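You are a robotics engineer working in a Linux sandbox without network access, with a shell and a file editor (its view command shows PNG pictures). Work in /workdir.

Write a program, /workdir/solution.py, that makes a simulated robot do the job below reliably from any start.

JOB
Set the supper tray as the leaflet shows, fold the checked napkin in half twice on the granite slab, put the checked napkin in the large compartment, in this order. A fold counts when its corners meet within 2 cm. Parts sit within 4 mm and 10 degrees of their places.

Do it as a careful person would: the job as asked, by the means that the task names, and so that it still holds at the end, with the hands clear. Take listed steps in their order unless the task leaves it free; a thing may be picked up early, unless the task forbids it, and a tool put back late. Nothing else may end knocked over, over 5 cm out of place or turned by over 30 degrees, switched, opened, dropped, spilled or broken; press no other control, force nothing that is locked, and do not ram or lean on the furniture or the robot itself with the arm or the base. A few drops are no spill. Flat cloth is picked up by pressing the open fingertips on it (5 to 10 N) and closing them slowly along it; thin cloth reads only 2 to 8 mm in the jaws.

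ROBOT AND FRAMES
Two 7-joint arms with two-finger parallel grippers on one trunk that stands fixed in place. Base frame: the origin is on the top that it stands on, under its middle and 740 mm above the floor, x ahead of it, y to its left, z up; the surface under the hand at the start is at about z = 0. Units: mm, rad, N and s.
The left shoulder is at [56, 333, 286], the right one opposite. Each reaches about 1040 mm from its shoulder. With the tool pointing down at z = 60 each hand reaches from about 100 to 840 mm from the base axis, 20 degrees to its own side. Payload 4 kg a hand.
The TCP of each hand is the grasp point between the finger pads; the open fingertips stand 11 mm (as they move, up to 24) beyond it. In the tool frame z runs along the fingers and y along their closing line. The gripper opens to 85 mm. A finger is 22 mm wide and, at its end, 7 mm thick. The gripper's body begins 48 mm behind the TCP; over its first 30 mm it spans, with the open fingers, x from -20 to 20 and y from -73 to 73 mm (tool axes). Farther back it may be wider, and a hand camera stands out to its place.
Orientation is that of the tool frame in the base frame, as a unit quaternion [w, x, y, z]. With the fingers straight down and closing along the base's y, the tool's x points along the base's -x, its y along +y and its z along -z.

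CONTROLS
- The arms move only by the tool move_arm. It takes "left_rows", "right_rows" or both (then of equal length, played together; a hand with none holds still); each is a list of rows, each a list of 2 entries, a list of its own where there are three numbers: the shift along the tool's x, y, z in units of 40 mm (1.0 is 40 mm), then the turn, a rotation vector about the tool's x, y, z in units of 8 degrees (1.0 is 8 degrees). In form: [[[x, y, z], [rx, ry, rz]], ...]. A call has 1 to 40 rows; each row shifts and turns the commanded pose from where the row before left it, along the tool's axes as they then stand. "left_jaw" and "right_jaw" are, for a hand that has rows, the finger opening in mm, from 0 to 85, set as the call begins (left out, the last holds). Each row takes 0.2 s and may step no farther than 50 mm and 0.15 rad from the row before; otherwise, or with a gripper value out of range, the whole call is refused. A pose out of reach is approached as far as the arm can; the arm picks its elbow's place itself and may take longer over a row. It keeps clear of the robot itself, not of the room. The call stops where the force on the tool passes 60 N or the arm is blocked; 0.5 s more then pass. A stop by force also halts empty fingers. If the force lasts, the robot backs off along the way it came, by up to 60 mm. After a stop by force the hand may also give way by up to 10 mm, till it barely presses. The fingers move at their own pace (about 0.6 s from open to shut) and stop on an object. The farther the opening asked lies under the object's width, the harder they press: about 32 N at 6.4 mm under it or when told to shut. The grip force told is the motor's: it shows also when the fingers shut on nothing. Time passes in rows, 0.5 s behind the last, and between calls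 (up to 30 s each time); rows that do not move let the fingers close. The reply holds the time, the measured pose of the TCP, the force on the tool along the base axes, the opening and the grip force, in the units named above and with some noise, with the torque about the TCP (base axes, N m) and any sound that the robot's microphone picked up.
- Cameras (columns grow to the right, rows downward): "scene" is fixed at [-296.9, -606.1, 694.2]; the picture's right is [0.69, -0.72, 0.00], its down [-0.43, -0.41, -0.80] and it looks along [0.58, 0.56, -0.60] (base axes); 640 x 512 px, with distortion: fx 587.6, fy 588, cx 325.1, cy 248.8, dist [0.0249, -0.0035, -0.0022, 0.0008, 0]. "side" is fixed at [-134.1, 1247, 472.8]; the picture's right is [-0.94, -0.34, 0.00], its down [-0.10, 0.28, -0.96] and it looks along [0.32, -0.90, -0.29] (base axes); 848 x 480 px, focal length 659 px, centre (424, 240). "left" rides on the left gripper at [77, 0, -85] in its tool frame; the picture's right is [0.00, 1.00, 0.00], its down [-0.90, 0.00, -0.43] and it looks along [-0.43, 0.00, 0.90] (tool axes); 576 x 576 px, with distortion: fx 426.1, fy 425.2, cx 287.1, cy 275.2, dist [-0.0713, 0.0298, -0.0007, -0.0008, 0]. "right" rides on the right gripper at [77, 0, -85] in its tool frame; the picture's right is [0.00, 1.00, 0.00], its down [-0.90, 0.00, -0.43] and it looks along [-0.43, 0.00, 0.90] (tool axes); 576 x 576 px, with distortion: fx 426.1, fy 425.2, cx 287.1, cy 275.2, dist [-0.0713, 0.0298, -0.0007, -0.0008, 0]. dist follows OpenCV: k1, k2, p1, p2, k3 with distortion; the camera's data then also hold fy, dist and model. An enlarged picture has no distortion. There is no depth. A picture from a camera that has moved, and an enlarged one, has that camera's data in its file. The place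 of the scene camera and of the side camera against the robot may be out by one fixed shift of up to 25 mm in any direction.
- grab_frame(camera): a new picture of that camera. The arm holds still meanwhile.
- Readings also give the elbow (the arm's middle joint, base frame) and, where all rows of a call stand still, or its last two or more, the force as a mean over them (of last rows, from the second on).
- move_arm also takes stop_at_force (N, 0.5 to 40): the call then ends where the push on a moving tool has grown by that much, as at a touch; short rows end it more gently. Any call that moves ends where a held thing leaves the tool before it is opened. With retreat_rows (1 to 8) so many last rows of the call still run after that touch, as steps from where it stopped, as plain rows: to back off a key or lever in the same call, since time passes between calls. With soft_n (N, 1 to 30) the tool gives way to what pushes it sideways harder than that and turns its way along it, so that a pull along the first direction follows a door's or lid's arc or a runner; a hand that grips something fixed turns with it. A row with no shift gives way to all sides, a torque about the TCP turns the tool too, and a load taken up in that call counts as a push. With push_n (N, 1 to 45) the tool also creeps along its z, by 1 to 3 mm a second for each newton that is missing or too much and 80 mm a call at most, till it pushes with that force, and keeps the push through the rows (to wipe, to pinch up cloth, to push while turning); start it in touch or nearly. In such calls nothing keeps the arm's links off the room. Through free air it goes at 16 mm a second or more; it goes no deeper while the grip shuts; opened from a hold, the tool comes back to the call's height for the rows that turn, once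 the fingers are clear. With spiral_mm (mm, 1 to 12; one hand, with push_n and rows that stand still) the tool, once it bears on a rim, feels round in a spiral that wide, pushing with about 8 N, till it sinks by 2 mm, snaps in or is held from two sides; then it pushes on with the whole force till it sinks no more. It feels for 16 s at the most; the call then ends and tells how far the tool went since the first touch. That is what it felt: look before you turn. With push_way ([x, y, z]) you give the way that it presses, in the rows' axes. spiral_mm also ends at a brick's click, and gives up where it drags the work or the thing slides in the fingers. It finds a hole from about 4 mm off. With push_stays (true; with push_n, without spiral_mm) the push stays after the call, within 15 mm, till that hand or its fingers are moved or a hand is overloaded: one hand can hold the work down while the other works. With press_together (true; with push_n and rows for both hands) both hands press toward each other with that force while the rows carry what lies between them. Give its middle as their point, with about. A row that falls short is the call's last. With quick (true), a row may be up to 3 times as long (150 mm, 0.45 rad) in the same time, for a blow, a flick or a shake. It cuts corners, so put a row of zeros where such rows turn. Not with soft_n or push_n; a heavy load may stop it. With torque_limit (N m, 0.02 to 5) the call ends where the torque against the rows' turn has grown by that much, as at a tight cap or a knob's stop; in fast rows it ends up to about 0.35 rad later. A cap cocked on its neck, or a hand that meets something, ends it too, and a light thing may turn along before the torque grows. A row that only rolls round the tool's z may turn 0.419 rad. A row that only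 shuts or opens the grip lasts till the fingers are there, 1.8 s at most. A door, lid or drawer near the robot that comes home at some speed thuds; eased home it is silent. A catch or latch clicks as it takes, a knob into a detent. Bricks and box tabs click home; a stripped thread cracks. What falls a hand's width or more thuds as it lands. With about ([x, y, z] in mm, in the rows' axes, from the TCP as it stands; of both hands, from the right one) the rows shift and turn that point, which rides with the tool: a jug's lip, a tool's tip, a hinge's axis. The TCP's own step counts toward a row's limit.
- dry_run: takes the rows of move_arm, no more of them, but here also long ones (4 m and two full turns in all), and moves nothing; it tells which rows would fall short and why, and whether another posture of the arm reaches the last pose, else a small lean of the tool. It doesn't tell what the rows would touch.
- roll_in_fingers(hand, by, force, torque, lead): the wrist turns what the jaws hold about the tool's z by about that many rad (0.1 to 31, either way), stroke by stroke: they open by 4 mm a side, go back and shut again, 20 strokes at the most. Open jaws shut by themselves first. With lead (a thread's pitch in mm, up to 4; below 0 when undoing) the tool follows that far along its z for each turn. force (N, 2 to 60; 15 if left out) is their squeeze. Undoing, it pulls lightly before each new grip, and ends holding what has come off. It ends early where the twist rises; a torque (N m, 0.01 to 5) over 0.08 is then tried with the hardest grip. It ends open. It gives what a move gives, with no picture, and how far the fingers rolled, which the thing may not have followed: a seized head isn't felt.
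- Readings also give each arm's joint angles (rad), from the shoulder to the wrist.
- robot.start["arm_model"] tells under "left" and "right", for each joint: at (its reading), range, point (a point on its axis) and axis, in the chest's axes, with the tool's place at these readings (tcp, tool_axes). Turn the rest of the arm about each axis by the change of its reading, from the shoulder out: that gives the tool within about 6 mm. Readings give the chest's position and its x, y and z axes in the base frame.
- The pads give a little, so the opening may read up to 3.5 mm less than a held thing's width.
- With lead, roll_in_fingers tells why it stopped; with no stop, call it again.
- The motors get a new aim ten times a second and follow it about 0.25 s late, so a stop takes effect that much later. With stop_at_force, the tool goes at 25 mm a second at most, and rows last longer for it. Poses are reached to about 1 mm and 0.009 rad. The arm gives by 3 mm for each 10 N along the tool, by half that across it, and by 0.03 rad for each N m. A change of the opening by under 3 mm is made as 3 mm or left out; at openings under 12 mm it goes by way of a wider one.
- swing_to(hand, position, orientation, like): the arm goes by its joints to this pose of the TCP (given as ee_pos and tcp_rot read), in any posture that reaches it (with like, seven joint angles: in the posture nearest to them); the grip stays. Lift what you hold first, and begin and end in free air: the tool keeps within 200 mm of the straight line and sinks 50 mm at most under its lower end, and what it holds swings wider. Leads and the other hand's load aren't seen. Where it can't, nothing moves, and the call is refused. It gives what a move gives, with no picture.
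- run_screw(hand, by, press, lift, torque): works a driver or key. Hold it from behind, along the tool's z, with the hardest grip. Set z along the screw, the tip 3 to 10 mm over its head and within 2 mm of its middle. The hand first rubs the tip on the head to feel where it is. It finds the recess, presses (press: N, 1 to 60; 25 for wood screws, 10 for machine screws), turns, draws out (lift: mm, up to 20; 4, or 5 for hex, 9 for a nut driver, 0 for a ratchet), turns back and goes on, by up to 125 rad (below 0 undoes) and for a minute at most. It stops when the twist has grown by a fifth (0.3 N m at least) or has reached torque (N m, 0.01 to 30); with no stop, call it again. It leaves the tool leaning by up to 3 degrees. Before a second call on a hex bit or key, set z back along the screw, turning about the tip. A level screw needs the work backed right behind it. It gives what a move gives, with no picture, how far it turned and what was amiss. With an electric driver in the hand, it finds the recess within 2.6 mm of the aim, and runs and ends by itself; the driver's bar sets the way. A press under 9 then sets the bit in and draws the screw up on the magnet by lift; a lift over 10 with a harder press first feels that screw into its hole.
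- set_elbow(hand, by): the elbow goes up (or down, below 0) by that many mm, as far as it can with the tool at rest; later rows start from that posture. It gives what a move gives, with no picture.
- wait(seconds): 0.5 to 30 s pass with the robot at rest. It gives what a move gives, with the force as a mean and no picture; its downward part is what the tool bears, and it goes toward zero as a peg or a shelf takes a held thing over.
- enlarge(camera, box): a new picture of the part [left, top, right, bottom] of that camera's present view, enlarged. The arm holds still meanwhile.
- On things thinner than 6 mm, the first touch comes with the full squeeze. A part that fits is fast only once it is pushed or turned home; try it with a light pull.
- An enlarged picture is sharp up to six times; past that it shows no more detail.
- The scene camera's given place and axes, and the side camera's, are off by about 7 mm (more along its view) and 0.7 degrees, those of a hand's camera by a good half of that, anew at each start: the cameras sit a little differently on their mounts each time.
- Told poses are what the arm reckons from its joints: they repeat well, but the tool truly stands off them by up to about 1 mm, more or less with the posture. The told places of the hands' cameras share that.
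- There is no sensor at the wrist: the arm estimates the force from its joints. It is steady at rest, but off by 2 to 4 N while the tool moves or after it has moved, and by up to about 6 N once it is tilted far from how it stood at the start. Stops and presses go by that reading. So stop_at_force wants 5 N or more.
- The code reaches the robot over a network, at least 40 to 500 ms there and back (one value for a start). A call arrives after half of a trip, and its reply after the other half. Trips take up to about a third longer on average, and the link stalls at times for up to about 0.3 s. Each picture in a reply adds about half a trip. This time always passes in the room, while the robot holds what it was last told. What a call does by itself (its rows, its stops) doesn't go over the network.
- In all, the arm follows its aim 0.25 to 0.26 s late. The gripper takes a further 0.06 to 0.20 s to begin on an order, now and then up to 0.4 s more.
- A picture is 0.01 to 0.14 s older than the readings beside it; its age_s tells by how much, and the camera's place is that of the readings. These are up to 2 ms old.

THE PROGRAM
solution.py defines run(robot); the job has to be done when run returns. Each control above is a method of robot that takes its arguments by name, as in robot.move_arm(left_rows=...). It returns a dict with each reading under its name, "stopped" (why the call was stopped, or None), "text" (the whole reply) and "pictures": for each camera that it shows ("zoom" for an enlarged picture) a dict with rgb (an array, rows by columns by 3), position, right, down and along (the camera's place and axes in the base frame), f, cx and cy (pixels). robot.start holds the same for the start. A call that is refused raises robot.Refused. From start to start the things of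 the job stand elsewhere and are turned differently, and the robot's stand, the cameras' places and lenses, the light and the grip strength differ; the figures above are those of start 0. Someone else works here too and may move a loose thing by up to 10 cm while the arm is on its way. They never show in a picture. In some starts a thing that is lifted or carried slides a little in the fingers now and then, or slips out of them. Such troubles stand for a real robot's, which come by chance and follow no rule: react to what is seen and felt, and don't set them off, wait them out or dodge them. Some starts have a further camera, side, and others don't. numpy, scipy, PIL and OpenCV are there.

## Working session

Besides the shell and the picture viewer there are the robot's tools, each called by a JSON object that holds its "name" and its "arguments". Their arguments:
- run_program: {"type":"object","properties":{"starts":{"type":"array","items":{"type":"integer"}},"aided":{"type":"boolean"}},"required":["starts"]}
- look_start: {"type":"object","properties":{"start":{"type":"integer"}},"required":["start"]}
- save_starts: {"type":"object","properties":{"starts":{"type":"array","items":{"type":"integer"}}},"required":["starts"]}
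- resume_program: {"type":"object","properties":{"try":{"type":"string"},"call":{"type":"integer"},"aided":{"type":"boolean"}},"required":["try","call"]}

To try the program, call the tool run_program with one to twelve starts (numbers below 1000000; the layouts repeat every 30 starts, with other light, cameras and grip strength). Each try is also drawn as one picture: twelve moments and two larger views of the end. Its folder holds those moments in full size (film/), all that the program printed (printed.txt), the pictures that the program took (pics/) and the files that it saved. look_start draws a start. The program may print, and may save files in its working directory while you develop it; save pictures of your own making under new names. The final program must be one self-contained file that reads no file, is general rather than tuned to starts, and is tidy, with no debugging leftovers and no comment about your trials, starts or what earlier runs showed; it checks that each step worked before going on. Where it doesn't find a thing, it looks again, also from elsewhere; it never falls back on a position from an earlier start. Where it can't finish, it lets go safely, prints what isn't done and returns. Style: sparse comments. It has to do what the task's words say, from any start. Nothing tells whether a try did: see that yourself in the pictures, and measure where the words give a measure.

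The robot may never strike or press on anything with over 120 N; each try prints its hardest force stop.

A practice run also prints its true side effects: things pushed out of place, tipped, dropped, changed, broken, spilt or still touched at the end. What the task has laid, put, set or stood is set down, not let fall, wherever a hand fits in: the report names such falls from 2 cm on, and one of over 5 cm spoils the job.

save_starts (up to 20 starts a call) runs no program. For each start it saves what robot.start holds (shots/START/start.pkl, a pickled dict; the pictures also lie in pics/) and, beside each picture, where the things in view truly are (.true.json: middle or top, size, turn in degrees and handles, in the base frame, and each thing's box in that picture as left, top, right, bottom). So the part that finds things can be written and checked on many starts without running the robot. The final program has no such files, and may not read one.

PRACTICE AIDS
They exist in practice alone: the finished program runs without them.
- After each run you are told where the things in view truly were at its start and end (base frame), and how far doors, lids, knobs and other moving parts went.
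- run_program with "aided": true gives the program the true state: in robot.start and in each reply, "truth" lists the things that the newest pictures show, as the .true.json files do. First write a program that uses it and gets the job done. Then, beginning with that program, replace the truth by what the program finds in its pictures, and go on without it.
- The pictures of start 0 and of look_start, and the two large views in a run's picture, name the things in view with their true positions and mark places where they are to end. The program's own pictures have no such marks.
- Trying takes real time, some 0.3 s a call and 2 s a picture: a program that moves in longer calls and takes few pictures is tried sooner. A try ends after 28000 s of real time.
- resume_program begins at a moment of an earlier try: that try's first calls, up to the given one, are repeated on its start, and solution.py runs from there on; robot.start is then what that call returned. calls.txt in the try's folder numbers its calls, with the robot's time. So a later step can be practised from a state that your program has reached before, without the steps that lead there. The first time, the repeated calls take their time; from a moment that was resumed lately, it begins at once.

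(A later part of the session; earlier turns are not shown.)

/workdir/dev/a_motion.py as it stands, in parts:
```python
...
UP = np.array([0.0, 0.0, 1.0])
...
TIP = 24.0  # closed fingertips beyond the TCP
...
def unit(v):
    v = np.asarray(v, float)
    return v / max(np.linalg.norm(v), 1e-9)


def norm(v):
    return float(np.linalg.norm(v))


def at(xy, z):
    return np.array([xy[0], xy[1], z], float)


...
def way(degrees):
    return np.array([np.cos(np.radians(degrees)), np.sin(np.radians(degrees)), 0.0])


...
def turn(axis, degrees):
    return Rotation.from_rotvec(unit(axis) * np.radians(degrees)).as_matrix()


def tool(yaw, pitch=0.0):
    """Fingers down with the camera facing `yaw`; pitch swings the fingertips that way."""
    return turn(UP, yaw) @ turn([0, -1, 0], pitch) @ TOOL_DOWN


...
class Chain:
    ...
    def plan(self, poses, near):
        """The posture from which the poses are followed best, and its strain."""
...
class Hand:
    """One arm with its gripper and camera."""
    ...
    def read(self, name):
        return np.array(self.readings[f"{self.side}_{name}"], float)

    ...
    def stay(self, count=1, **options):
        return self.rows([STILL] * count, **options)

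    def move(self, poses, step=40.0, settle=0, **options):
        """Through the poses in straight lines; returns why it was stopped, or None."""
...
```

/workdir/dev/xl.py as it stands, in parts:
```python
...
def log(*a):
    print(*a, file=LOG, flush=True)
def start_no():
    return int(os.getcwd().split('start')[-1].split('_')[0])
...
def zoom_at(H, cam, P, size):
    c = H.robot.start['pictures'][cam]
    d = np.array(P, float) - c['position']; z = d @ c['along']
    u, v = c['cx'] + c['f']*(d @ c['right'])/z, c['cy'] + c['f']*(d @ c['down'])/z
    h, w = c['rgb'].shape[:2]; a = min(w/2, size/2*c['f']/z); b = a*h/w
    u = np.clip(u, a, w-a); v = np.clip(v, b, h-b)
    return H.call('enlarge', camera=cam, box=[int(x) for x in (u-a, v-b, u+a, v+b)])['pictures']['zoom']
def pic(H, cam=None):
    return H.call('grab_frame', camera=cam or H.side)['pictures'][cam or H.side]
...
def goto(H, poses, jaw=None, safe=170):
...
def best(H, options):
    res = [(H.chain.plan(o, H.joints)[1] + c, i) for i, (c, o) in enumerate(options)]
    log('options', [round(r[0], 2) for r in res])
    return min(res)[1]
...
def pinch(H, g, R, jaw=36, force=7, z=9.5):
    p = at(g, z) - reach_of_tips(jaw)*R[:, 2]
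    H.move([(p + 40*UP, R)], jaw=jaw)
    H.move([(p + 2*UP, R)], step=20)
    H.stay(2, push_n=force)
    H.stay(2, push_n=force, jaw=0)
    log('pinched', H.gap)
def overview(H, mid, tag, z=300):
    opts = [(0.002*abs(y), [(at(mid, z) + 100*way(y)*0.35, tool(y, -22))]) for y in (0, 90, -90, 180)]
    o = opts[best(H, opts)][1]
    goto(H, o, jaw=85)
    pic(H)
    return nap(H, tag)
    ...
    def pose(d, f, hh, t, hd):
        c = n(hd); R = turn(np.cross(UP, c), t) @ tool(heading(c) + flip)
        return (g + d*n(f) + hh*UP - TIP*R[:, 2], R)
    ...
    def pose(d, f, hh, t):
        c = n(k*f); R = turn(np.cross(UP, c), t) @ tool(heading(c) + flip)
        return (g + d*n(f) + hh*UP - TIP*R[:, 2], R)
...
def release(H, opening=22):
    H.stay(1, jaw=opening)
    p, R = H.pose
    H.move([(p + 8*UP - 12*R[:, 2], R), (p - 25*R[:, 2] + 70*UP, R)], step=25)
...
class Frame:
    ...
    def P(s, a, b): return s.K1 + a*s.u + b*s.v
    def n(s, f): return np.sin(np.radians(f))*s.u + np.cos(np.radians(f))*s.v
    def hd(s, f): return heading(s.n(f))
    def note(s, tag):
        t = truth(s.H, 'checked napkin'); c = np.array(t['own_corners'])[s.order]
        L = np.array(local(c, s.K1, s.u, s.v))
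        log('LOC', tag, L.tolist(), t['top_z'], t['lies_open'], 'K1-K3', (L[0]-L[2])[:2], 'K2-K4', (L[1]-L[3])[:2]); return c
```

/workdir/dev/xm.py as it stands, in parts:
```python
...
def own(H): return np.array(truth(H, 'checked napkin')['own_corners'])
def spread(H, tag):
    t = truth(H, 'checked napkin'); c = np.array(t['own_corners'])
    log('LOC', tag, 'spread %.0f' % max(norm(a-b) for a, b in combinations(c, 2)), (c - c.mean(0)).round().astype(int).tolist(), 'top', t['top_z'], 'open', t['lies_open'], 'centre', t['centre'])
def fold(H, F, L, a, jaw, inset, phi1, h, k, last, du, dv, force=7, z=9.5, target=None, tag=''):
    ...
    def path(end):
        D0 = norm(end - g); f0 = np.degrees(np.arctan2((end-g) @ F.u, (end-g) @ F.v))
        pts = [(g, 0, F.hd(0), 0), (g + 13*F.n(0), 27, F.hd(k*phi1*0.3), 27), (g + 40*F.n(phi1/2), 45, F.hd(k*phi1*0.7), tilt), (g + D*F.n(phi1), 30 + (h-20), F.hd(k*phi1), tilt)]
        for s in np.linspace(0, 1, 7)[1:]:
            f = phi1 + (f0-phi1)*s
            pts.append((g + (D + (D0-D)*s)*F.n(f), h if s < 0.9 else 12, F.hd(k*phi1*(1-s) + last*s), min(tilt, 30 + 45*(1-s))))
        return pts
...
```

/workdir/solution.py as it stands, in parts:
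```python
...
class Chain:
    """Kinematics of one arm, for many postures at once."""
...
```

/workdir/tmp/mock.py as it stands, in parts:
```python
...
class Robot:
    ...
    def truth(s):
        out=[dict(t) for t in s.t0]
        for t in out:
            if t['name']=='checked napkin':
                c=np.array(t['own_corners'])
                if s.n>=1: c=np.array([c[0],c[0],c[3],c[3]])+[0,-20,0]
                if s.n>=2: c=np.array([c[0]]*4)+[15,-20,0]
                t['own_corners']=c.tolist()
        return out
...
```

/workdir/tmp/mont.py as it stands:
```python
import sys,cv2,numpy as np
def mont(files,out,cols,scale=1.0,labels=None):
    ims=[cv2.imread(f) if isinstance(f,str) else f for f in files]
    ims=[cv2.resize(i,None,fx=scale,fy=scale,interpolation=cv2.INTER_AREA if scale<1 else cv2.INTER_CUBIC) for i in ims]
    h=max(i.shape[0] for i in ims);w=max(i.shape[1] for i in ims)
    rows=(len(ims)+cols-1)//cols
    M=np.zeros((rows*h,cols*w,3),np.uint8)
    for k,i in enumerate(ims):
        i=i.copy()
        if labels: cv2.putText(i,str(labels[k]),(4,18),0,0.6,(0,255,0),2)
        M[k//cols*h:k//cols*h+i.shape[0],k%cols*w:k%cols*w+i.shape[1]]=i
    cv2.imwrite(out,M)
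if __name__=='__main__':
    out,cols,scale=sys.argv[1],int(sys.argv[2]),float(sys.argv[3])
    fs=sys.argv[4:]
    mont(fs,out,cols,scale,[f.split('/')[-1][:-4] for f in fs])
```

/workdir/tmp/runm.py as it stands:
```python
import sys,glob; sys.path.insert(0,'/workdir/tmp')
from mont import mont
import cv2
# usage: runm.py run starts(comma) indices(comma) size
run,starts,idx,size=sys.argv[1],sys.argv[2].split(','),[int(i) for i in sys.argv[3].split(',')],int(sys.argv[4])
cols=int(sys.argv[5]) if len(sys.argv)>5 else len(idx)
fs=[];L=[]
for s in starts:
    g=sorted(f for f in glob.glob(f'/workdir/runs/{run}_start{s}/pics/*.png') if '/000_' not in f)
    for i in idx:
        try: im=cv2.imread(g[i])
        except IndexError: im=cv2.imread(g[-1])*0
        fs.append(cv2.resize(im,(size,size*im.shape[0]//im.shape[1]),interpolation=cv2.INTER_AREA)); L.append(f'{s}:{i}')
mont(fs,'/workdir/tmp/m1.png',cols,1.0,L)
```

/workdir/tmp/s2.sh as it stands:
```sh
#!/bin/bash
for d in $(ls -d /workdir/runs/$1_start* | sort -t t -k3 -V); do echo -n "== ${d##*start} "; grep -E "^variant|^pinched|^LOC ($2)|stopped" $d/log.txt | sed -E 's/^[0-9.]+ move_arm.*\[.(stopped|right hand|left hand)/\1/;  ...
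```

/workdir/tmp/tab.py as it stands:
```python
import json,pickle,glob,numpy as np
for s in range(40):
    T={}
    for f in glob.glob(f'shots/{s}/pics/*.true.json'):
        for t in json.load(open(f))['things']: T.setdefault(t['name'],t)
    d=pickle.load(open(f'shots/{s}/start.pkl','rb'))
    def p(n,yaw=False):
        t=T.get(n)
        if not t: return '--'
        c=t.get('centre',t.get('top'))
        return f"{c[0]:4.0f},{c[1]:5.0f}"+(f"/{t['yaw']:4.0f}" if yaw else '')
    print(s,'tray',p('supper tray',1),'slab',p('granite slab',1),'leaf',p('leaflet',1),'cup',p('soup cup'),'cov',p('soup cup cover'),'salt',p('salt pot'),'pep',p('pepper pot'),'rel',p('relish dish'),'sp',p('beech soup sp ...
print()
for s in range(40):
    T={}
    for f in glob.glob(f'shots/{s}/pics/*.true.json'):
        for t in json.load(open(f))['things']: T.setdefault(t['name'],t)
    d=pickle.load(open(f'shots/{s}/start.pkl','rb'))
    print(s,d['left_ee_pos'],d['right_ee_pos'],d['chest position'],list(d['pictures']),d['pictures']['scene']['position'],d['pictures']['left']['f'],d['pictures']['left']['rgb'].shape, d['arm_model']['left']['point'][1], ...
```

View /workdir/tmp/m1.png

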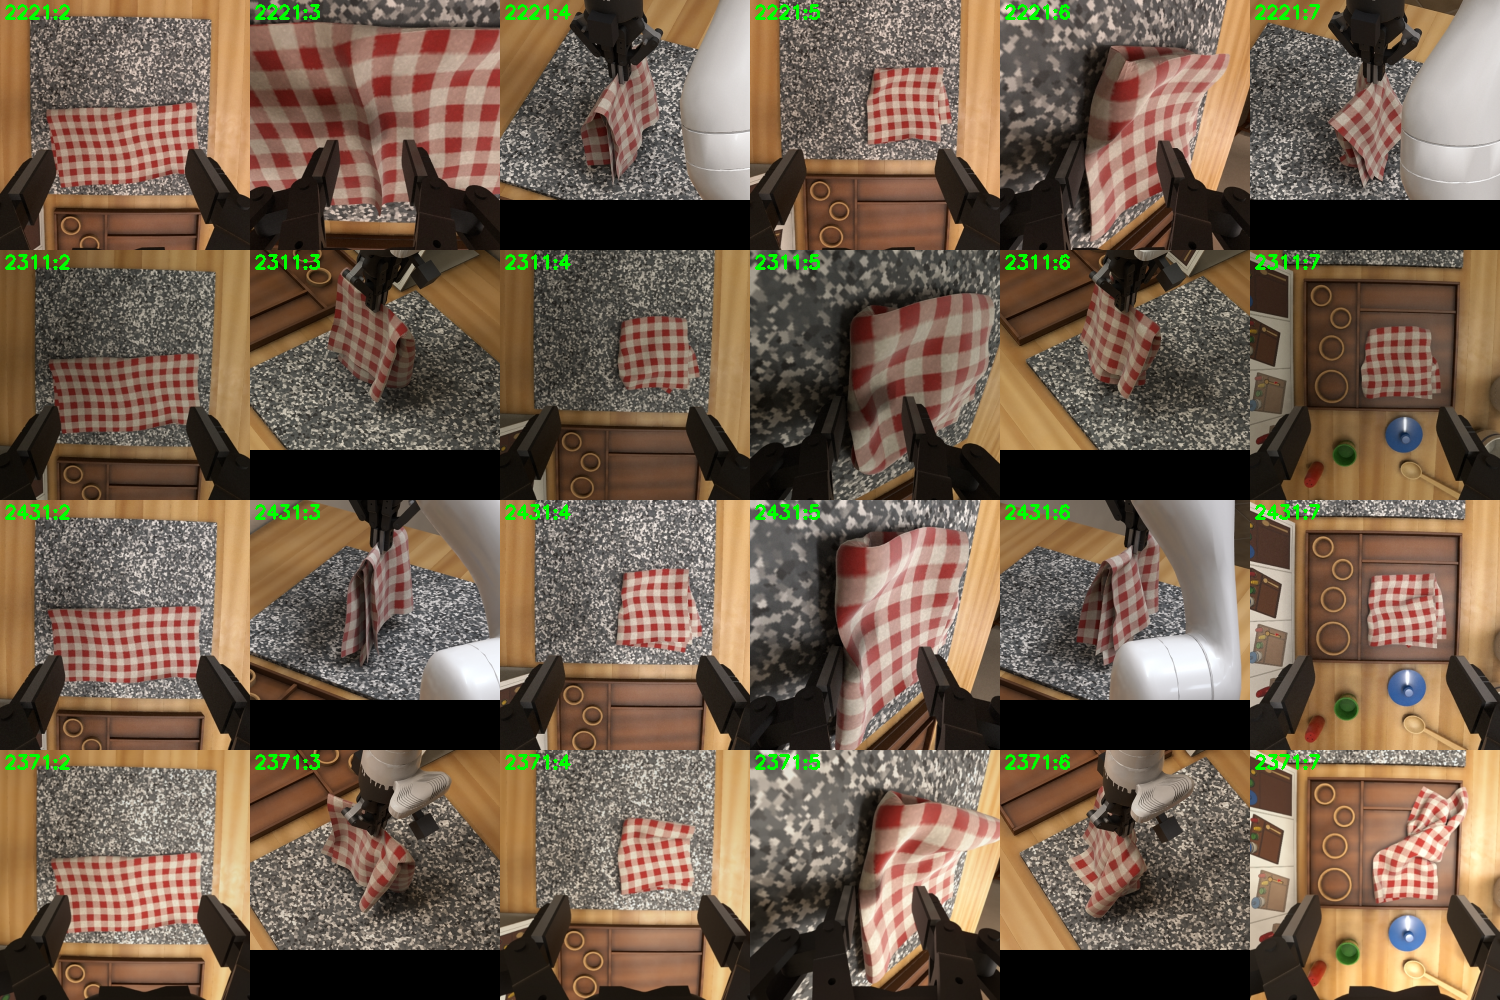

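```bash
cd /workdir; for s in 2221 2311 2341 2371 2401 2431; do echo "== $s"; grep -E "^LOC (one|hang|laid|gripped|end)" runs/014_start$s/log.txt | sed -E 's/top.*//; s/K1-K3.*//'; done; grep -E "push_n" runs/014_start2161/log.txt | sed -E 's/.*\{.right_rows.: 2, //; s/ q .*//'; python tmp/runm.py 014 2311,2431 3,4,7 500 3
```

```text
== 2221
LOC one [[-24, 296, 10], [286, 342, 9], [-19, 301, 9], [304, 312, 9]] 24.0 0.55 
LOC hang spread 55 [[3, 9, 4], [-18, 6, 9], [24, 6, 10], [-10, -22, -23]] 
LOC laid spread 75 [[-5, 20, 4], [-3, 15, 11], [41, -15, -8], [-34, -21, -6]] 
LOC gripped spread 77 [[-5, 20, 2], [-3, 16, 8], [42, -15, -6], [-35, -22, -5]] 
LOC hang spread 82 [[-6, 18, -3], [-12, 2, 2], [44, 0, 18], [-26, -20, -17]] 
LOC end spread 82 [[-29, 23, 0], [-29, 14, 0], [48, -4, 0], [10, -33, 0]] 
== 2311
LOC one [[-18, 294, 10], [291, 334, 9], [-18, 301, 9], [305, 310, 9]] 25.0 0.55 
LOC hang spread 55 [[-6, 11, 5], [-24, -1, 6], [32, 5, 10], [-2, -14, -22]] 
LOC laid spread 76 [[-7, 6, 0], [-2, 3, 1], [37, 15, 0], [-29, -23, 0]] 
LOC gripped spread 75 [[-6, 5, 0], [-1, 0, 1], [35, 17, 0], [-29, -22, 0]] 
LOC hang spread 74 [[-2, 18, 6], [-24, 8, 10], [40, -29, 4], [-12, 3, -18]] 
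LOC end spread 99 [[-14, 18, 0], [-12, 8, 1], [60, -30, 0], [-33, 4, 0]] 
== 2341
LOC one [[-17, 298, 10], [295, 327, 9], [-19, 302, 9], [304, 313, 9]] 25.0 0.54 
LOC hang spread 79 [[-31, 14, 11], [-18, 6, 11], [24, 7, 4], [26, -26, -27]] 
LOC laid spread 80 [[9, 28, 0], [5, 14, 1], [18, -2, 0], [-31, -41, 0]] 
LOC gripped spread 80 [[9, 28, 0], [5, 14, 1], [17, -2, 0], [-31, -41, 0]] 
LOC hang spread 75 [[6, 20, -18], [-30, -2, 18], [29, 18, 20], [-4, -38, -18]] 
LOC end spread 282 [[-40, -129, -9], [-24, 140, -3], [14, 120, -3], [50, -132, 16]] 
== 2371
LOC one [[-20, 297, 14], [292, 336, 9], [-19, 301, 9], [304, 312, 9]] 25.0 0.55 
LOC hang spread 65 [[-26, 8, 4], [-21, -14, 4], [38, 12, 6], [8, -6, -14]] 
LOC laid spread 43 [[-12, 14, 2], [-12, -7, 6], [0, 4, -4], [24, -11, -4]] 
LOC gripped spread 45 [[-12, 12, -1], [-15, -4, 4], [0, 4, -1], [26, -12, -1]] 
LOC hang spread 106 [[-42, 8, -17], [-12, 18, 16], [56, -12, 17], [-1, -14, -17]] 
LOC end spread 251 [[-52, -116, -3], [6, 128, 2], [6, 110, 0], [40, -122, 0]] 
== 2401
LOC one [[-24, 296, 10], [287, 343, 9], [-20, 299, 9], [303, 312, 9]] 25.0 0.55 
LOC hang spread 55 [[-13, 0, -16], [-24, -6, 0], [9, 22, 26], [27, -16, -10]] 
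LOC laid spread 101 [[-25, 4, -1], [-11, 24, -1], [61, 12, 2], [-25, -40, -1]] 
LOC gripped spread 101 [[-22, 6, 0], [-18, 22, 0], [64, 12, 0], [-23, -40, 0]] 
LOC hang spread 96 [[-18, -1, -19], [-19, 26, 16], [44, 23, 22], [-7, -47, -19]] 
LOC end spread 243 [[-81, -94, -4], [-17, 104, 2], [65, 100, 2], [33, -110, 2]] 
== 2431
LOC one [[-14, 299, 10], [299, 324, 9], [-16, 304, 9], [307, 311, 9]] 25.0 0.54 
LOC hang spread 56 [[-10, 2, 1], [-20, -13, 8], [24, 22, 10], [4, -10, -19]] 
LOC laid spread 52 [[-1, 1, -1], [7, -5, 2], [15, 20, -1], [-22, -16, -1]] 
LOC gripped spread 53 [[-1, 1, 0], [7, -5, 2], [16, 20, -1], [-22, -17, -1]] 
LOC hang spread 55 [[-6, 9, 3], [-15, -11, 10], [35, 7, 6], [-13, -5, -18]] 
LOC end spread 85 [[-11, 12, 0], [-10, -13, 1], [52, 11, 0], [-31, -9, 0]] 
'push_n': 7} -> [278.1, -944.3, 31.7] F [-0.7, 0.3, 5.5] gap 36.8 0.5
'push_n': 7, 'right_jaw': 0.0} -> [279.1, -943.9, 33.1] F [-0.3, 2.5, 7.3] gap 2.0 33.9
'push_n': 7} -> [357.7, -733.9, 31.1] F [-1.1, 2.4, 6.7] gap 44.8 1.4
'push_n': 7, 'right_jaw': 0.0} -> [357.9, -735.4, 33.2] F [-0.9, 0.1, 6.2] gap 2.0 25.5
'push_n': 7} -> [357.9, -733.5, 31.2] F [-1.3, 3.7, 8.1] gap 44.8 1.6
'push_n': 7, 'right_jaw': 0.0} -> [358.2, -734.8, 33.3] F [-0.1, -1.8, 7.2] gap 2.4 23.0
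'push_n': 7} -> [357.4, -734.5, 31.2] F [-1.0, 0.5, 5.9] gap 44.0 0.9
'push_n': 7, 'right_jaw': 0.0} -> [358.7, -736.1, 33.4] F [0.2, 0.2, 7.4] gap 2.4 30.1
```

View /workdir/tmp/m1.png

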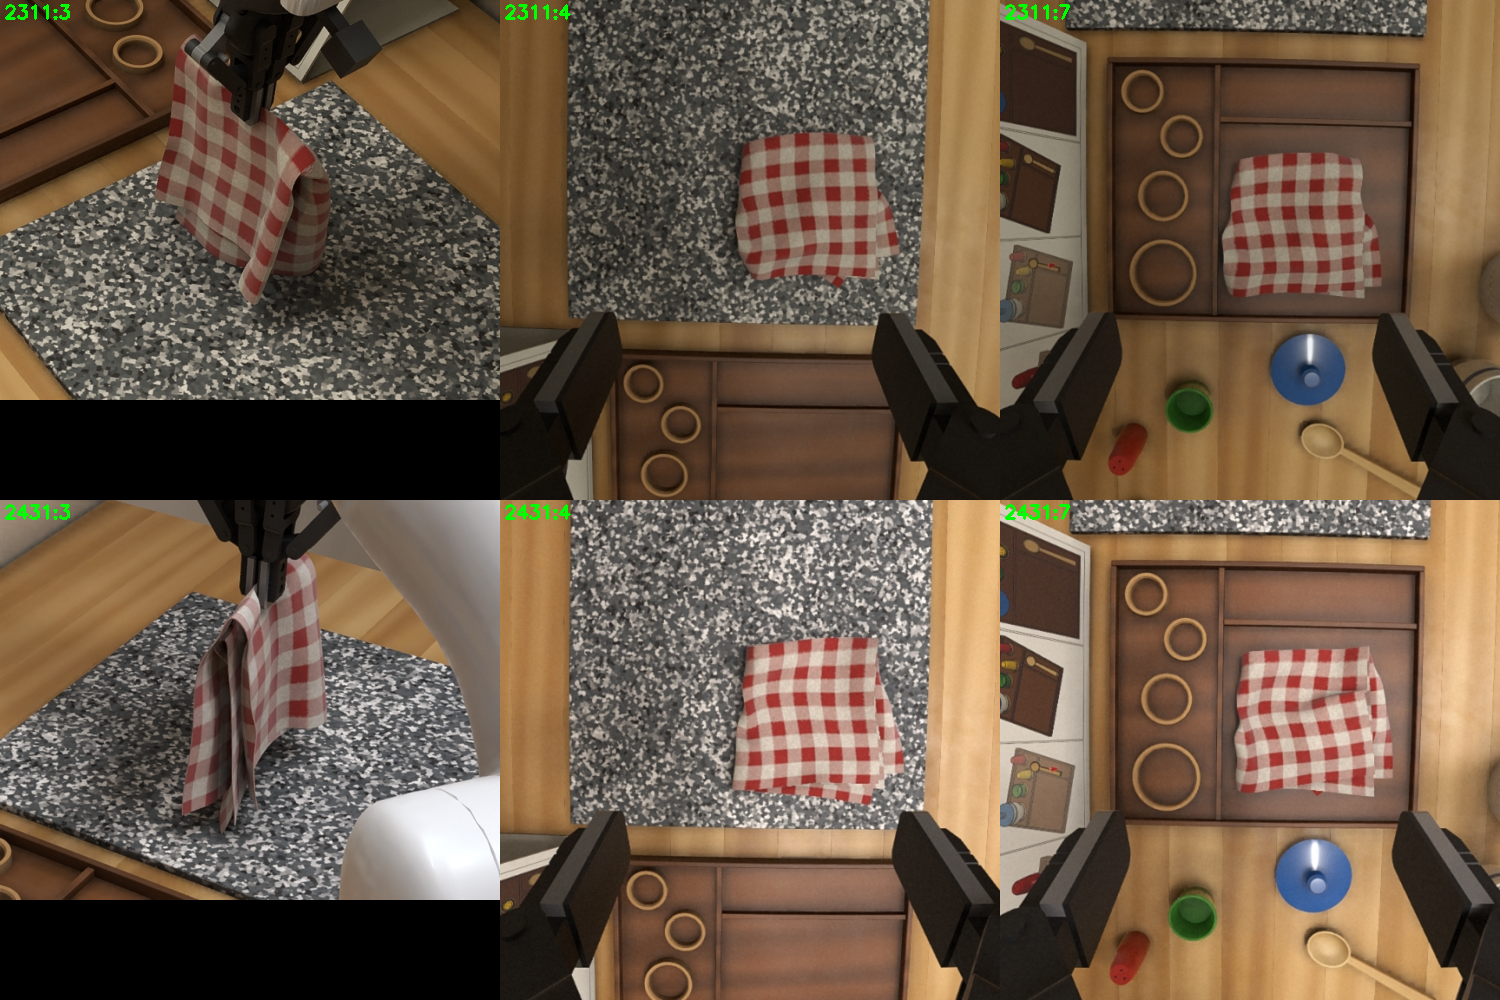

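```bash
cd /workdir; cat runs/014_start2311/pics/020_right.json; echo; python - <<'EOF'
import pickle
s=pickle.load(open('shots/6/start.pkl','rb'))
for k,p in s['pictures'].items(): print(k,{a:(b if a!='rgb' else b.shape) for a,b in p.items()})
EOF
cat > dev/b_view.py <<'EOF'


class View:
    """A picture with the place and the lens of its camera."""

    def __init__(self, picture):
        self.rgb = np.ascontiguousarray(picture["rgb"], np.uint8)
        self.position = np.array(picture["position"], float)
        axes = np.array([picture["right"], picture["down"], picture["along"]], float)
        self.axes = Rotation.from_matrix(axes.T).as_matrix()
        self.focal = np.array([picture["f"], picture.get("fy") or picture["f"]], float)
        self.centre = np.array([picture["cx"], picture["cy"]], float) - PIXEL
        self.dist = np.array(picture.get("dist") or [0.0] * 5, float)

    def project(self, points):
        local = (np.asarray(points, float) - self.position) @ self.axes
        xy = local[..., :2] / np.maximum(local[..., 2:], 1.0)
        x, y = xy[..., 0], xy[..., 1]
        r2 = np.minimum(x * x + y * y, 1.6)
        k1, k2, p1, p2, k3 = self.dist
        radial = 1 + r2 * (k1 + r2 * (k2 + r2 * k3))
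        bent = np.stack([x * radial + 2 * p1 * x * y + p2 * (r2 + 2 * x * x),
                         y * radial + 2 * p2 * x * y + p1 * (r2 + 2 * y * y)], axis=-1)
        return bent * self.focal + self.centre

    def rays(self, pixels):
        flat = ((np.asarray(pixels, float) - self.centre) / self.focal).reshape(-1, 1, 2)
        xy = cv2.undistortPoints(flat, np.eye(3), self.dist).reshape(np.shape(pixels))
        return np.concatenate([xy, np.ones_like(xy[..., :1])], axis=-1) @ self.axes.T

    def locate(self, pixels, z):
        """Where the pixels' rays meet the level z."""
        rays = self.rays(pixels)
        return self.position + rays * ((z - self.position[2]) / np.minimum(rays[..., 2:], -1e-3))

    def sample(self, points, image=None):
        image = self.rgb if image is None else image
        pixels = self.project(points).astype(np.float32)
        return cv2.remap(image, pixels[..., 0], pixels[..., 1], cv2.INTER_LINEAR)
EOF
cat > tmp/vl.py <<'EOF'
import json,cv2,numpy as np,glob,sys
PIXEL=0.5
exec(open('/workdir/dev/a_motion.py').read()); exec(open('/workdir/dev/b_view.py').read())
sys.path.insert(0,'/workdir/tmp'); from mont import mont
np.set_printoptions(precision=1, suppress=True, linewidth=200)
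def loadpic(f):
    j=json.load(open(f[:-4]+'.json')); j['rgb']=cv2.imread(f)[...,::-1]; return j
def plan_view(V,c,half,z,res=1.0):
    g=np.arange(-half,half,res); X,Y=np.meshgrid(c[0]-g,c[1]-g,indexing='ij')
    return V.sample(np.stack([X,Y,np.full_like(X,z)],-1))
EOF
```

```text
{"position": [367.7, -806.8, 406.3], "right": [-1.0, -0.0069, -0.0047], "down": [-0.0072, 0.998, 0.0636], "along": [0.0043, 0.0637, -0.998], "f": 426.1, "cx": 287.1, "cy": 275.2, "fy": 425.2, "dist": [-0.0713, 0.0298, -0.0007, -0.0008, 0], "model": "radial", "age_s": 0.05}
scene {'position': array([114. ,  57.3, 993. ]), 'right': array([-0.9483, -0.3175,  0.    ]), 'down': array([-0.2771,  0.8274, -0.4884]), 'along': array([ 0.1551, -0.4632, -0.8726]), 'f': 453.5, 'cx': 325.1, 'cy': 248.8, 'fy': 453.8, 'dist': array([ 0.0249, -0.0035, -0.0022,  0.0008,  0.    ]), 'model': 'radial', 'age_s': 0.024, 'rgb': (512, 640, 3)}
right {'position': array([ 354.8, -492.4,  331.7]), 'right': array([-8.e-04,  1.e+00, -1.e-03]), 'down': array([0.9021, 0.0012, 0.4316]), 'along': array([ 4.316e-01, -6.000e-04, -9.021e-01]), 'f': 426.1, 'cx': 287.1, 'cy': 275.2, 'fy': 425.2, 'dist': array([-0.0713,  0.0298, -0.0007, -0.0008,  0.    ]), 'model': 'radial', 'age_s': 0.025, 'rgb': (576, 576, 3)}
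left {'position': array([468.3,  -6.8, 422.6]), 'right': array([-1.e-04,  1.e+00, -1.e-04]), 'down': array([9.023e-01, 1.000e-04, 4.311e-01]), 'along': array([ 0.4311,  0.    , -0.9023]), 'f': 426.1, 'cx': 287.1, 'cy': 275.2, 'fy': 425.2, 'dist': array([-0.0713,  0.0298, -0.0007, -0.0008,  0.    ]), 'model': 'radial', 'age_s': 0.049, 'rgb': (576, 576, 3)}
side {'position': array([ -301.4, -1730.2,   421.3]), 'right': array([ 0.8913, -0.4535,  0.    ]), 'down': array([-0.1008, -0.1981, -0.975 ]), 'along': array([ 0.4421,  0.869 , -0.2223]), 'f': 659.4, 'cx': 424.0, 'cy': 240.0, 'age_s': 0.021, 'rgb': (480, 848, 3)}
```

```bash
cd /workdir; cat > tmp/t.py <<'EOF'
exec(open('/workdir/tmp/vl.py').read())
import re
ims=[]
for s in (2161,2431):
    f=sorted(g for g in glob.glob(f'/workdir/runs/014_start{s}/pics/*.png') if '/000_' not in g)[2]
    V=View(loadpic(f)); c=np.array([360,-740])
    im=plan_view(V,c,190,10,0.5)[...,::-1].copy()
    l=[x for x in open(f'/workdir/runs/014_start{s}/log.txt') if x.startswith('NAP one')][0]
    C=np.array(eval(re.search(r'\[\[.*\]\]',l).group()))
    for p in C: cv2.circle(im,(int((c[1]+190-p[1])*2),int((c[0]+190-p[0])*2)),4,(0,255,0),1)
    for k in range(0,760,100): cv2.line(im,(k,0),(k,10),(255,0,0),2)
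    ims.append(im); print(C)
mont(ims,'/workdir/tmp/m1.png',2)
EOF
python tmp/t.py
```

```text
[[ 195 -656    9]
 [ 198 -662   10]
 [ 511 -646    9]
 [ 519 -658    9]]
[[ 199 -654    9]
 [ 201 -659   10]
 [ 515 -647    9]
 [ 522 -661    9]]
```

View /workdir/tmp/m1.png

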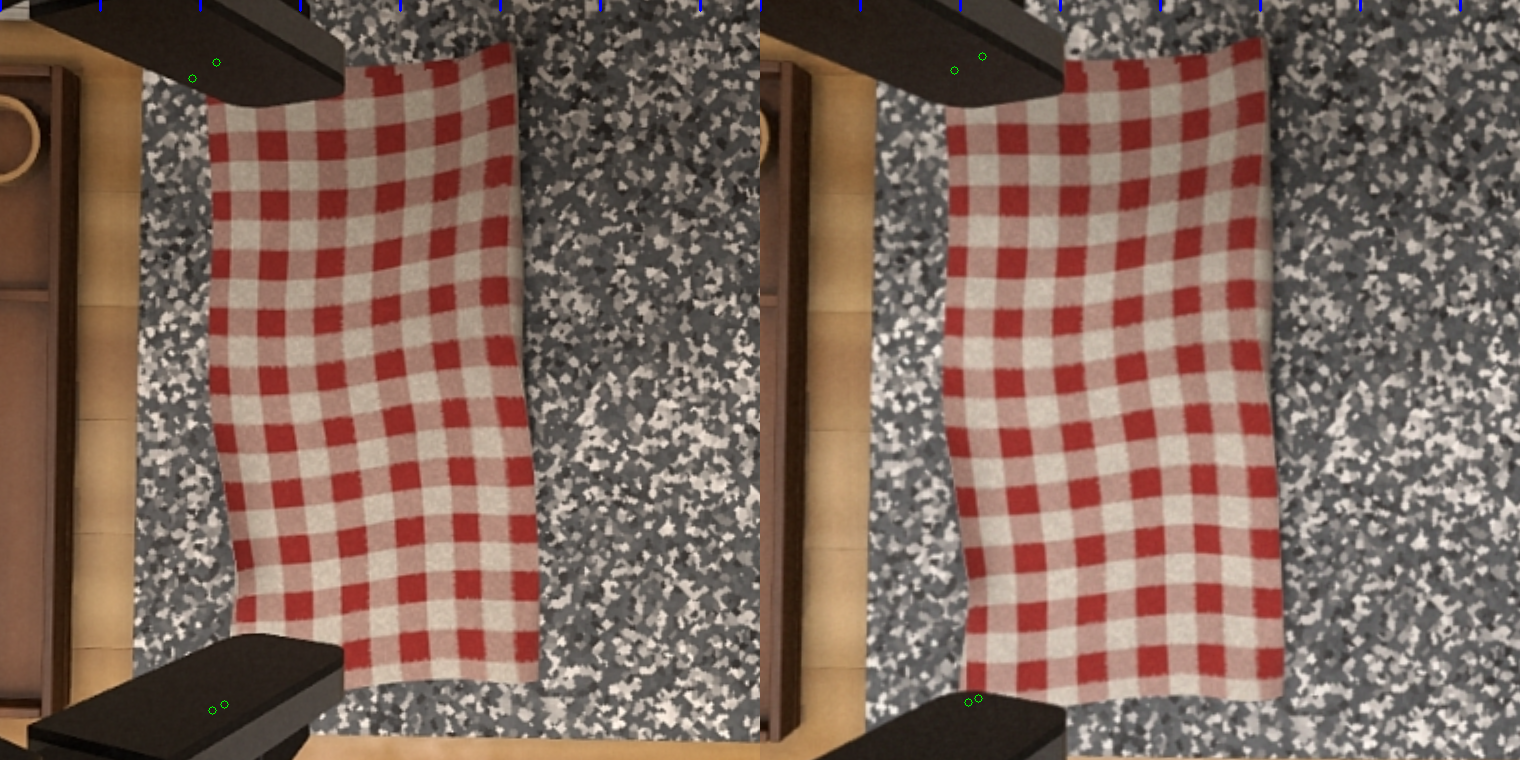

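```bash
cd /workdir; cat >> dev/xm.py <<'EOF'
def track5(pts, flip, z0):
    out = []
    for p, h, hd, t, *r in pts:
        R = turn(np.cross(UP, way(hd)), t) @ turn(way(hd), r[0] if r else 0) @ tool(hd + flip)
        out.append((at(p, z0 + h) - TIP*R[:, 2], R))
    return out
def rollpath(F, g, end, D, phi1, h, k, last, tilt, t0=0, tend=30, roll=0, rise=45):
    D0 = norm(at(end - g, 0)); f0 = np.degrees(np.arctan2((end-g) @ F.u, (end-g) @ F.v))
    pts = [(g, 0, F.hd(0), t0, roll), (g + 0.3*rise*F.n(0), 0.6*rise, F.hd(k*phi1*0.3), t0 + (tilt-t0)*0.6, roll*0.6), (g + 0.9*rise*F.n(phi1/2), rise, F.hd(k*phi1*0.7), tilt, roll*0.3), (g + D*F.n(phi1), (rise + h)/2, F.hd(k*phi1), tilt)]
    for s in np.linspace(0, 1, 7)[1:]:
        f = phi1 + (f0-phi1)*s
        pts.append((g + (D + (D0-D)*s)*F.n(f), h if s < 0.9 else 14, F.hd(k*phi1*(1-s) + last*s), min(tilt, tend + 45*(1-s))))
    return pts
def fold1(H, last=-8, a=74, inset=17):
    NL, NR, FR, FL = C = np.array([[209, -634, 9], [202, -958, 9], [525, -972, 9], [532, -648, 9.]]); mid = C.mean(0)
    F = Frame(H, NR, FR, np.cross(UP, unit(FR-NR)), [1, 2, 0, 3])
    ok = fold(H, F, 323, a, 36, inset, 24, 20, 2, last, 2, 6, target=lambda: own(H)[0])
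    K = F.note('one')
    return F, K, ok and max(norm(K[0]-K[2]), norm(K[1]-K[3])) < 40
EOF
cat > dev/x12.py <<'EOF'
V = [('edge', 0, 0, 58, 10), ('edge', 0, -4, 58, 10), ('edge', 0, -8, 58, 10), ('edge', 1, -4, 58, 10), ('edge', 1, -4, 40, 18), ('edge', 0, -4, 75, 0), ('edge', 1, -8, 40, 8),
     ('loop', 1, 0, 18, 20), ('loop', 1, 25, 18, 20), ('loop', 0, 25, 18, 10), ('loop', 1, 25, 12, 0), ('loop', 0, 0, 12, 25)]
def run(robot):
    H = Hand(robot, dict(robot.start), 'right'); s = start_no(); i = (s//30) % 12
    kind, far, t0, a, phi = V[i]; log('variant', V[i])
    F, (K1, K2, K3, K4), ok = fold1(H)
    if not ok: return
    if far: K1, K2, K3, K4 = K2, K1, K4, K3
    idx = ([1, 0, 2, 3], [2, 3, 1, 0])[far]
    v = unit(at(K4-K3, 0)); u = -F.v; u = unit(u - (u @ v)*v)
    target = lambda: at(own(H)[idx[2:]].mean(0), 0)
    if kind == 'edge':
        base = at(K3, 0) + min(0, (K1-K3) @ v)*v; G = Frame(H, base, base + u, v, idx); jaw = 38; inset = 15; m = inset + jaw/2
        g = G.P(a, inset); D = 2*((161 - m - 2)*np.cos(np.radians(phi)) - a*np.sin(np.radians(phi)))*0.85
        ends = lambda T: T + a*u - (m - 4)*v
        path = lambda T, tilt: rollpath(G, g, ends(T), D, phi, 25, 2, -8, tilt, t0, min(30, tilt))
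        opts = [(t, f) for t in (45, 38, 30) for f in (90, -90)]
    else:
        base = at((K1 + K3)/2, 0) + (150 if far else 156)*u; G = Frame(H, base, base - u, v, idx); jaw = 44
        sg = np.sign(np.cross(v, UP) @ u)
        g = G.P(15, a); D = 2*((161 - a)*np.cos(np.radians(phi)) - 15*np.sin(np.radians(phi)))*0.85
        ends = lambda T: T + 140*u - (a + 2)*v
        path = lambda T, tilt: rollpath(G, g, ends(T), D, phi, 30, 2, 0, tilt, -15, tilt, roll=sg*t0)
        opts = [(t, 0) for t in (60, 50, 40, 30)]
    T0 = target() - 18*v
    tilt, fl = opts[best(H, [(0.02*(60 - t) + 5*(H.chain.plan(track5(path(T0, t), f, 10.5), H.joints)[1] > 0.9), track5(path(T0, t), f, 10.5)) for t, f in opts])]
    log('variant tilt', tilt)
    W = track5(path(T0, tilt), fl, 10.5)
    goto(H, W, jaw=jaw, safe=130)
    if kind == 'edge':
        pinch(H, g, W[0][1], jaw, 8, 10.5)
    else:
        p, R = W[0]; p = p + (3 + (jaw/2 + 7)*np.sin(np.radians(t0)) - 2)*UP
        H.move([(p + 40*UP, R)], jaw=jaw); H.move([(p, R)], step=15); H.stay(2, jaw=0); log('pinched', H.gap)
    pic(H); G.note('grip')
    H.move(W[1:4], step=25); zoom_at(H, 'scene', H.pose[0] - 30*UP, 380); G.note('mid')
    W = track5(path(target(), tilt), fl, 10.5)
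    H.move(W[4:], step=25); zoom_at(H, 'scene', H.pose[0] - 30*UP, 380); G.note('held')
    release(H, 28)
    overview(H, target() - 40*v + 60*u, 'two'); G.note('two'); spread(H, 'two')
EOF
cat dev/a_motion.py dev/xl.py dev/xm.py dev/x12.py > solution.py
for i in 0 3 7 8 9 11; do python tmp/mock.py $((2521+30*i)) 2>&1 | tail -3; grep -E "^variant|^plan" tmp/mk_start$((2521+30*i))/log.txt | cut -c1-40| tr '\n' ';'; echo; done; python -c "
print([2521+30*i for i in range(12)])
exec(open('dev/a_motion.py').read())
v=np.array([1,0,0.]);u=np.array([0,-1,0.]);sg=np.sign(np.cross(v,UP)@u);print((turn(v,sg*25)@tool(0))[:,2])"
```

```text
variant ('edge', 0, 0, 58, 10);plan strain 0.36291533546141114;variant tilt 30;plan strain 0.4284366948077198;plan strain 0.0;
variant ('edge', 1, -4, 58, 10);plan strain 0.36291533546141114;variant tilt 45;plan strain 0.04176276912674771;plan strain 0.0;
    orientation=[w, x, y, z], like=q.tolist())
                                   ^^^^^^^^
AttributeError: 'NoneType' object has no attribute 'tolist'
variant ('loop', 1, 0, 18, 20);plan strain 0.36291533546141114;variant tilt 40;plan strain inf;
    orientation=[w, x, y, z], like=q.tolist())
                                   ^^^^^^^^
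AttributeError: 'NoneType' object has no attribute 'tolist'
variant ('loop', 1, 25, 18, 20);plan strain 0.36291533546141114;variant tilt 60;plan strain inf;
variant ('loop', 0, 25, 18, 10);plan strain 0.36291533546141114;variant tilt 50;plan strain 1.25503699351797;plan strain 0.0;
variant ('loop', 0, 0, 12, 25);plan strain 0.36291533546141114;variant tilt 40;plan strain 1.2360672118039473;plan strain 0.0;
[2521, 2551, 2581, 2611, 2641, 2671, 2701, 2731, 2761, 2791, 2821, 2851]
[ 0.          0.42261826 -0.90630779]
```

```bash
cd /workdir; sed -i 's/NL, NR, FR, FL = C = np.array(\[\[209, -634, 9\], \[202, -958, 9\], \[525, -972, 9\], \[532, -648, 9.\]\]); mid = C.mean(0)/NL, NR, FR, FL = C = own(H); mid = C.mean(0)/' dev/xm.py; sed -i 's/+\[15,-20,0\]/+[15,-20,0]/' tmp/mock.py; cat dev/a_motion.py dev/xl.py dev/xm.py dev/x12.py > solution.py
for i in 0 3 7 8 9 11; do python tmp/mock.py $((2524+30*i)) 2>&1 | tail -1; grep -E "^variant|^plan" tmp/mk_start$((2524+30*i))/log.txt | cut -c1-40| tr '\n' ';'; echo; done; python tmp/tab.py | head -12 | cut -c1-200
```

```text
variant ('edge', 0, 0, 58, 10);plan strain 1.0120746166121937;variant tilt 45;plan strain 1.0674202184918948;plan strain 0.0;
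variant ('edge', 1, -4, 58, 10);plan strain 1.0120746166121937;variant tilt 45;plan strain 1.338559854149266;plan strain 0.0;
variant ('loop', 1, 0, 18, 20);plan strain 1.0120746166121937;variant tilt 60;plan strain 1.7215508081785036;plan strain 0.0;
variant ('loop', 1, 25, 18, 20);plan strain 1.0120746166121937;variant tilt 60;plan strain 1.2409322453023799;plan strain 0.0;
variant ('loop', 0, 25, 18, 10);plan strain 1.0120746166121937;variant tilt 40;plan strain 0.5807504078724817;plan strain 0.0;
variant ('loop', 0, 0, 12, 25);plan strain 1.0120746166121937;variant tilt 40;plan strain 0.6898041747338252;plan strain 0.0;
0 tray  357,  130/ -91 slab  371, -240/ -91 leaf  646,  176/ -91 cup  277,  378 cov  344,  318 salt  447,  454 pep  530,  531 rel  460,  334 sp  193,  418/ -59
1 tray  357, -435/ -91 slab  371, -806/ -91 leaf  646, -390/ -91 cup  119, -215 cov  304, -238 salt  503,  -54 pep  505, -152 rel  434, -202 sp  233, -122/-121
2 tray  357,  201/ -91 slab  371, -169/ -91 leaf  646,  247/ -91 cup  270,  428 cov  388,  401 salt  488,  572 pep  584,  579 rel  500,  486 sp  170,  454/ -52
3 tray  357, -223/ -91 slab  371, -593/ -91 leaf  646, -178/ -91 cup   98,  -72 cov  260,  -11 salt  429,  120 pep  475,  150 rel  401,  -43 sp  228,   78/ -80
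4 tray  357, -223/ -91 slab  371, -593/ -91 leaf  646, -178/ -91 cup  143,    6 cov  373,  -22 salt  442,  121 pep  480,   65 rel  505,  169 sp  283,  100/ -77
5 tray  357, -223/ -91 slab  371, -593/ -91 leaf  646, -178/ -91 cup  110,  -59 cov  252,   16 salt  445,  111 pep  484,   57 rel  511,  169 sp  249,   84/-122
6 tray  357, -435/ -91 slab  371, -806/ -91 leaf  646, -390/ -91 cup  106, -219 cov  248, -190 salt  501,  -48 pep  455, -117 rel  396, -270 sp  216, -116/ -87
7 tray  392,  236/ -91 slab  406, -134/ -91 leaf  682,  282/ -91 cup  195,  393 cov  359,  448 salt  471,  526 pep  545,  609 rel  511,  457 sp  264,  553/ -97
8 tray  357,  201/ -91 slab  371, -169/ -91 leaf  646,  247/ -91 cup  174,  412 cov  348,  394 salt  452,  499 pep  536,  554 rel  460,  404 sp  333,  525/ -67
9 tray  357, -435/ -91 slab  371, -806/ -91 leaf  650, -391/ -91 cup  107, -208 cov  346, -248 salt  568, -109 pep  482, -127 rel  422, -176 sp  200, -110/  21
10 tray  357,  201/ -91 slab  371, -169/ -91 leaf  646,  247/ -91 cup  258,  459 cov  184,  398 salt  528,  585 pep  509,  483 rel  392,  382 sp  277,  522/ -83
11 tray  357,  130/ -91 slab  371, -240/ -91 leaf  646,  176/ -91 cup  253,  339 cov  339,  319 salt  505,  434 pep  489,  507 rel  418,  375 sp  153,  444/-118
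```

```bash
cd /workdir; python - <<'EOF'
s=open('dev/xm.py').read()
s=s[:s.index('def fold1')]+'''def fold1(H, order=(1, 2, 0, 3), last=-8, a=74, inset=17):
    C = own(H); order = list(order); K = C[order]
    u = unit(at(K[1]-K[0], 0)); v = at(K[2]-K[0], 0); v = unit(v - (v @ u)*u)
    F = Frame(H, K[0], K[1], v, order)
    ok = fold(H, F, 323, a, 36, inset, 24, 20, 2, last, 2, 6, target=lambda: own(H)[order[2]])
    K = F.note('one')
    return F, K, ok and max(norm(K[0]-K[2]), norm(K[1]-K[3])) < 40
'''
open('dev/xm.py','w').write(s)
s=open('dev/x12.py').read()
s=s.replace("F, (K1, K2, K3, K4), ok = fold1(H)","o = [3, 2, 0, 1] if far else [2, 3, 1, 0]\n    F, (K1, K2, K3, K4), ok = fold1(H, o)")
s=s.replace("idx = ([1, 0, 2, 3], [2, 3, 1, 0])[far]","idx = [2, 1, 3, 0]")
open('dev/x12.py','w').write(s)
s=open('tmp/mock.py').read()
s=s.replace("c=np.array([c[0],c[0],c[3],c[3]])+[0,-20,0]","c=np.array([c[0],c[1],c[1],c[0]])+[20,0,0]").replace("+[15,-20,0]","+[0,-20,0]"); open('tmp/mock.py','w').write(s)
EOF
cat dev/a_motion.py dev/xl.py dev/xm.py dev/x12.py > solution.py
for i in 0 3 6 7 8 9 11; do python tmp/mock.py $((2521+30*i)) 2>&1 | tail -1; grep -E "^variant|^plan" tmp/mk_start$((2521+30*i))/log.txt | cut -c1-40| tr '\n' ';'; echo; done
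```

```text
AttributeError: 'NoneType' object has no attribute 'tolist'
variant ('edge', 0, 0, 58, 10);plan strain inf;
variant ('edge', 1, -4, 58, 10);plan strain 0.2493284927360496;variant tilt 45;plan strain 0.3878313736214803;plan strain 0.0;
variant ('edge', 1, -8, 40, 8);plan strain 0.2493284927360496;variant tilt 45;plan strain 0.6517116830071692;plan strain 0.0;
AttributeError: 'NoneType' object has no attribute 'tolist'
variant ('loop', 1, 0, 18, 20);plan strain 0.2493284927360496;variant tilt 60;plan strain inf;
AttributeError: 'NoneType' object has no attribute 'tolist'
variant ('loop', 1, 25, 18, 20);plan strain 0.2493284927360496;variant tilt 60;plan strain inf;
AttributeError: 'NoneType' object has no attribute 'tolist'
variant ('loop', 0, 25, 18, 10);plan strain inf;
AttributeError: 'NoneType' object has no attribute 'tolist'
variant ('loop', 0, 0, 12, 25);plan strain inf;
```

```bash
cd /workdir; cat > tmp/t.py <<'EOF'
import pickle,sys,json,os; sys.path.insert(0,'/workdir'); os.chdir('/workdir/tmp')
from solution import *
C0=np.array([[209, -634, 9], [202, -958, 9], [525, -972, 9], [532, -648, 9.]])-[371,-806,0]
N=['NL','NR','FR','FL']
for s,c in ((6,(371,-806)),(3,(371,-593)),(23,(371,-523)),(0,(371,-240)),(13,(406,-205)),(2,(371,-169)),(7,(406,-134))):
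    st=pickle.load(open('/workdir/shots/%d/start.pkl'%s,'rb')); C=C0+[c[0],c[1],0]
    for side in ('right','left'):
        ch=Chain(st,side); row=[]
        for i in range(4):
            for d in (1,-1):
                K1,K2,K3=C[i],C[(i+d)%4],C[(i-d)%4]
                u=unit(at(K2-K1,0)); v=at(K3-K1,0); v=unit(v-(v@u)*u); F=Frame(None,K1,K2,v,None)
                pts=rollpath(F,F.P(74,17),F.P(62,272),165,24,20,2,-8,45)
                r=min(ch.plan(track5(pts,f,9.5),np.zeros(7))[1] for f in (90,-90))
                row.append('%s>%s %.1f'%(N[i],N[(i-d)%4],min(r,9)))
        print(c,side,' | '.join(row))
EOF
python tmp/t.py
```

```text
(371, -806) right NL>FL 1.7 | NL>NR 1.1 | NR>NL 0.4 | NR>FR 2.4 | FR>NR 0.9 | FR>FL 9.0 | FL>FR 9.0 | FL>NL 0.2
(371, -806) left NL>FL 9.0 | NL>NR 9.0 | NR>NL 9.0 | NR>FR 9.0 | FR>NR 9.0 | FR>FL 9.0 | FL>FR 9.0 | FL>NL 9.0
(371, -593) right NL>FL 9.0 | NL>NR 0.8 | NR>NL 1.3 | NR>FR 0.4 | FR>NR 1.2 | FR>FL 1.1 | FL>FR 0.3 | FL>NL 1.2
(371, -593) left NL>FL 9.0 | NL>NR 9.0 | NR>NL 9.0 | NR>FR 9.0 | FR>NR 9.0 | FR>FL 9.0 | FL>FR 9.0 | FL>NL 9.0
(371, -523) right NL>FL 9.0 | NL>NR 9.0 | NR>NL 1.4 | NR>FR 0.3 | FR>NR 1.5 | FR>FL 1.1 | FL>FR 0.1 | FL>NL 1.7
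(371, -523) left NL>FL 9.0 | NL>NR 9.0 | NR>NL 9.0 | NR>FR 9.0 | FR>NR 9.0 | FR>FL 9.0 | FL>FR 9.0 | FL>NL 9.0
(371, -240) right NL>FL 0.7 | NL>NR 1.0 | NR>NL 9.0 | NR>FR 9.0 | FR>NR 1.3 | FR>FL 0.0 | FL>FR 1.7 | FL>NL 1.2
(371, -240) left NL>FL 2.0 | NL>NR 1.5 | NR>NL 9.0 | NR>FR 5.3 | FR>NR 9.0 | FR>FL 9.0 | FL>FR 2.4 | FL>NL 1.1
(406, -205) right NL>FL 0.4 | NL>NR 0.9 | NR>NL 0.6 | NR>FR 9.0 | FR>NR 1.5 | FR>FL 0.1 | FL>FR 1.5 | FL>NL 1.3
(406, -205) left NL>FL 1.7 | NL>NR 1.1 | NR>NL 0.5 | NR>FR 9.0 | FR>NR 9.0 | FR>FL 9.0 | FL>FR 2.1 | FL>NL 0.6
(371, -169) right NL>FL 0.3 | NL>NR 1.5 | NR>NL 9.0 | NR>FR 9.0 | FR>NR 1.0 | FR>FL 0.1 | FL>FR 1.5 | FL>NL 1.1
(371, -169) left NL>FL 1.2 | NL>NR 1.6 | NR>NL 0.2 | NR>FR 9.0 | FR>NR 9.0 | FR>FL 9.0 | FL>FR 9.0 | FL>NL 0.3
(406, -134) right NL>FL 0.5 | NL>NR 1.1 | NR>NL 0.4 | NR>FR 9.0 | FR>NR 1.2 | FR>FL 0.3 | FL>FR 1.1 | FL>NL 1.4
(406, -134) left NL>FL 1.1 | NL>NR 1.3 | NR>NL 0.2 | NR>FR 1.6 | FR>NR 9.0 | FR>FL 9.0 | FL>FR 9.0 | FL>NL 0.2
```

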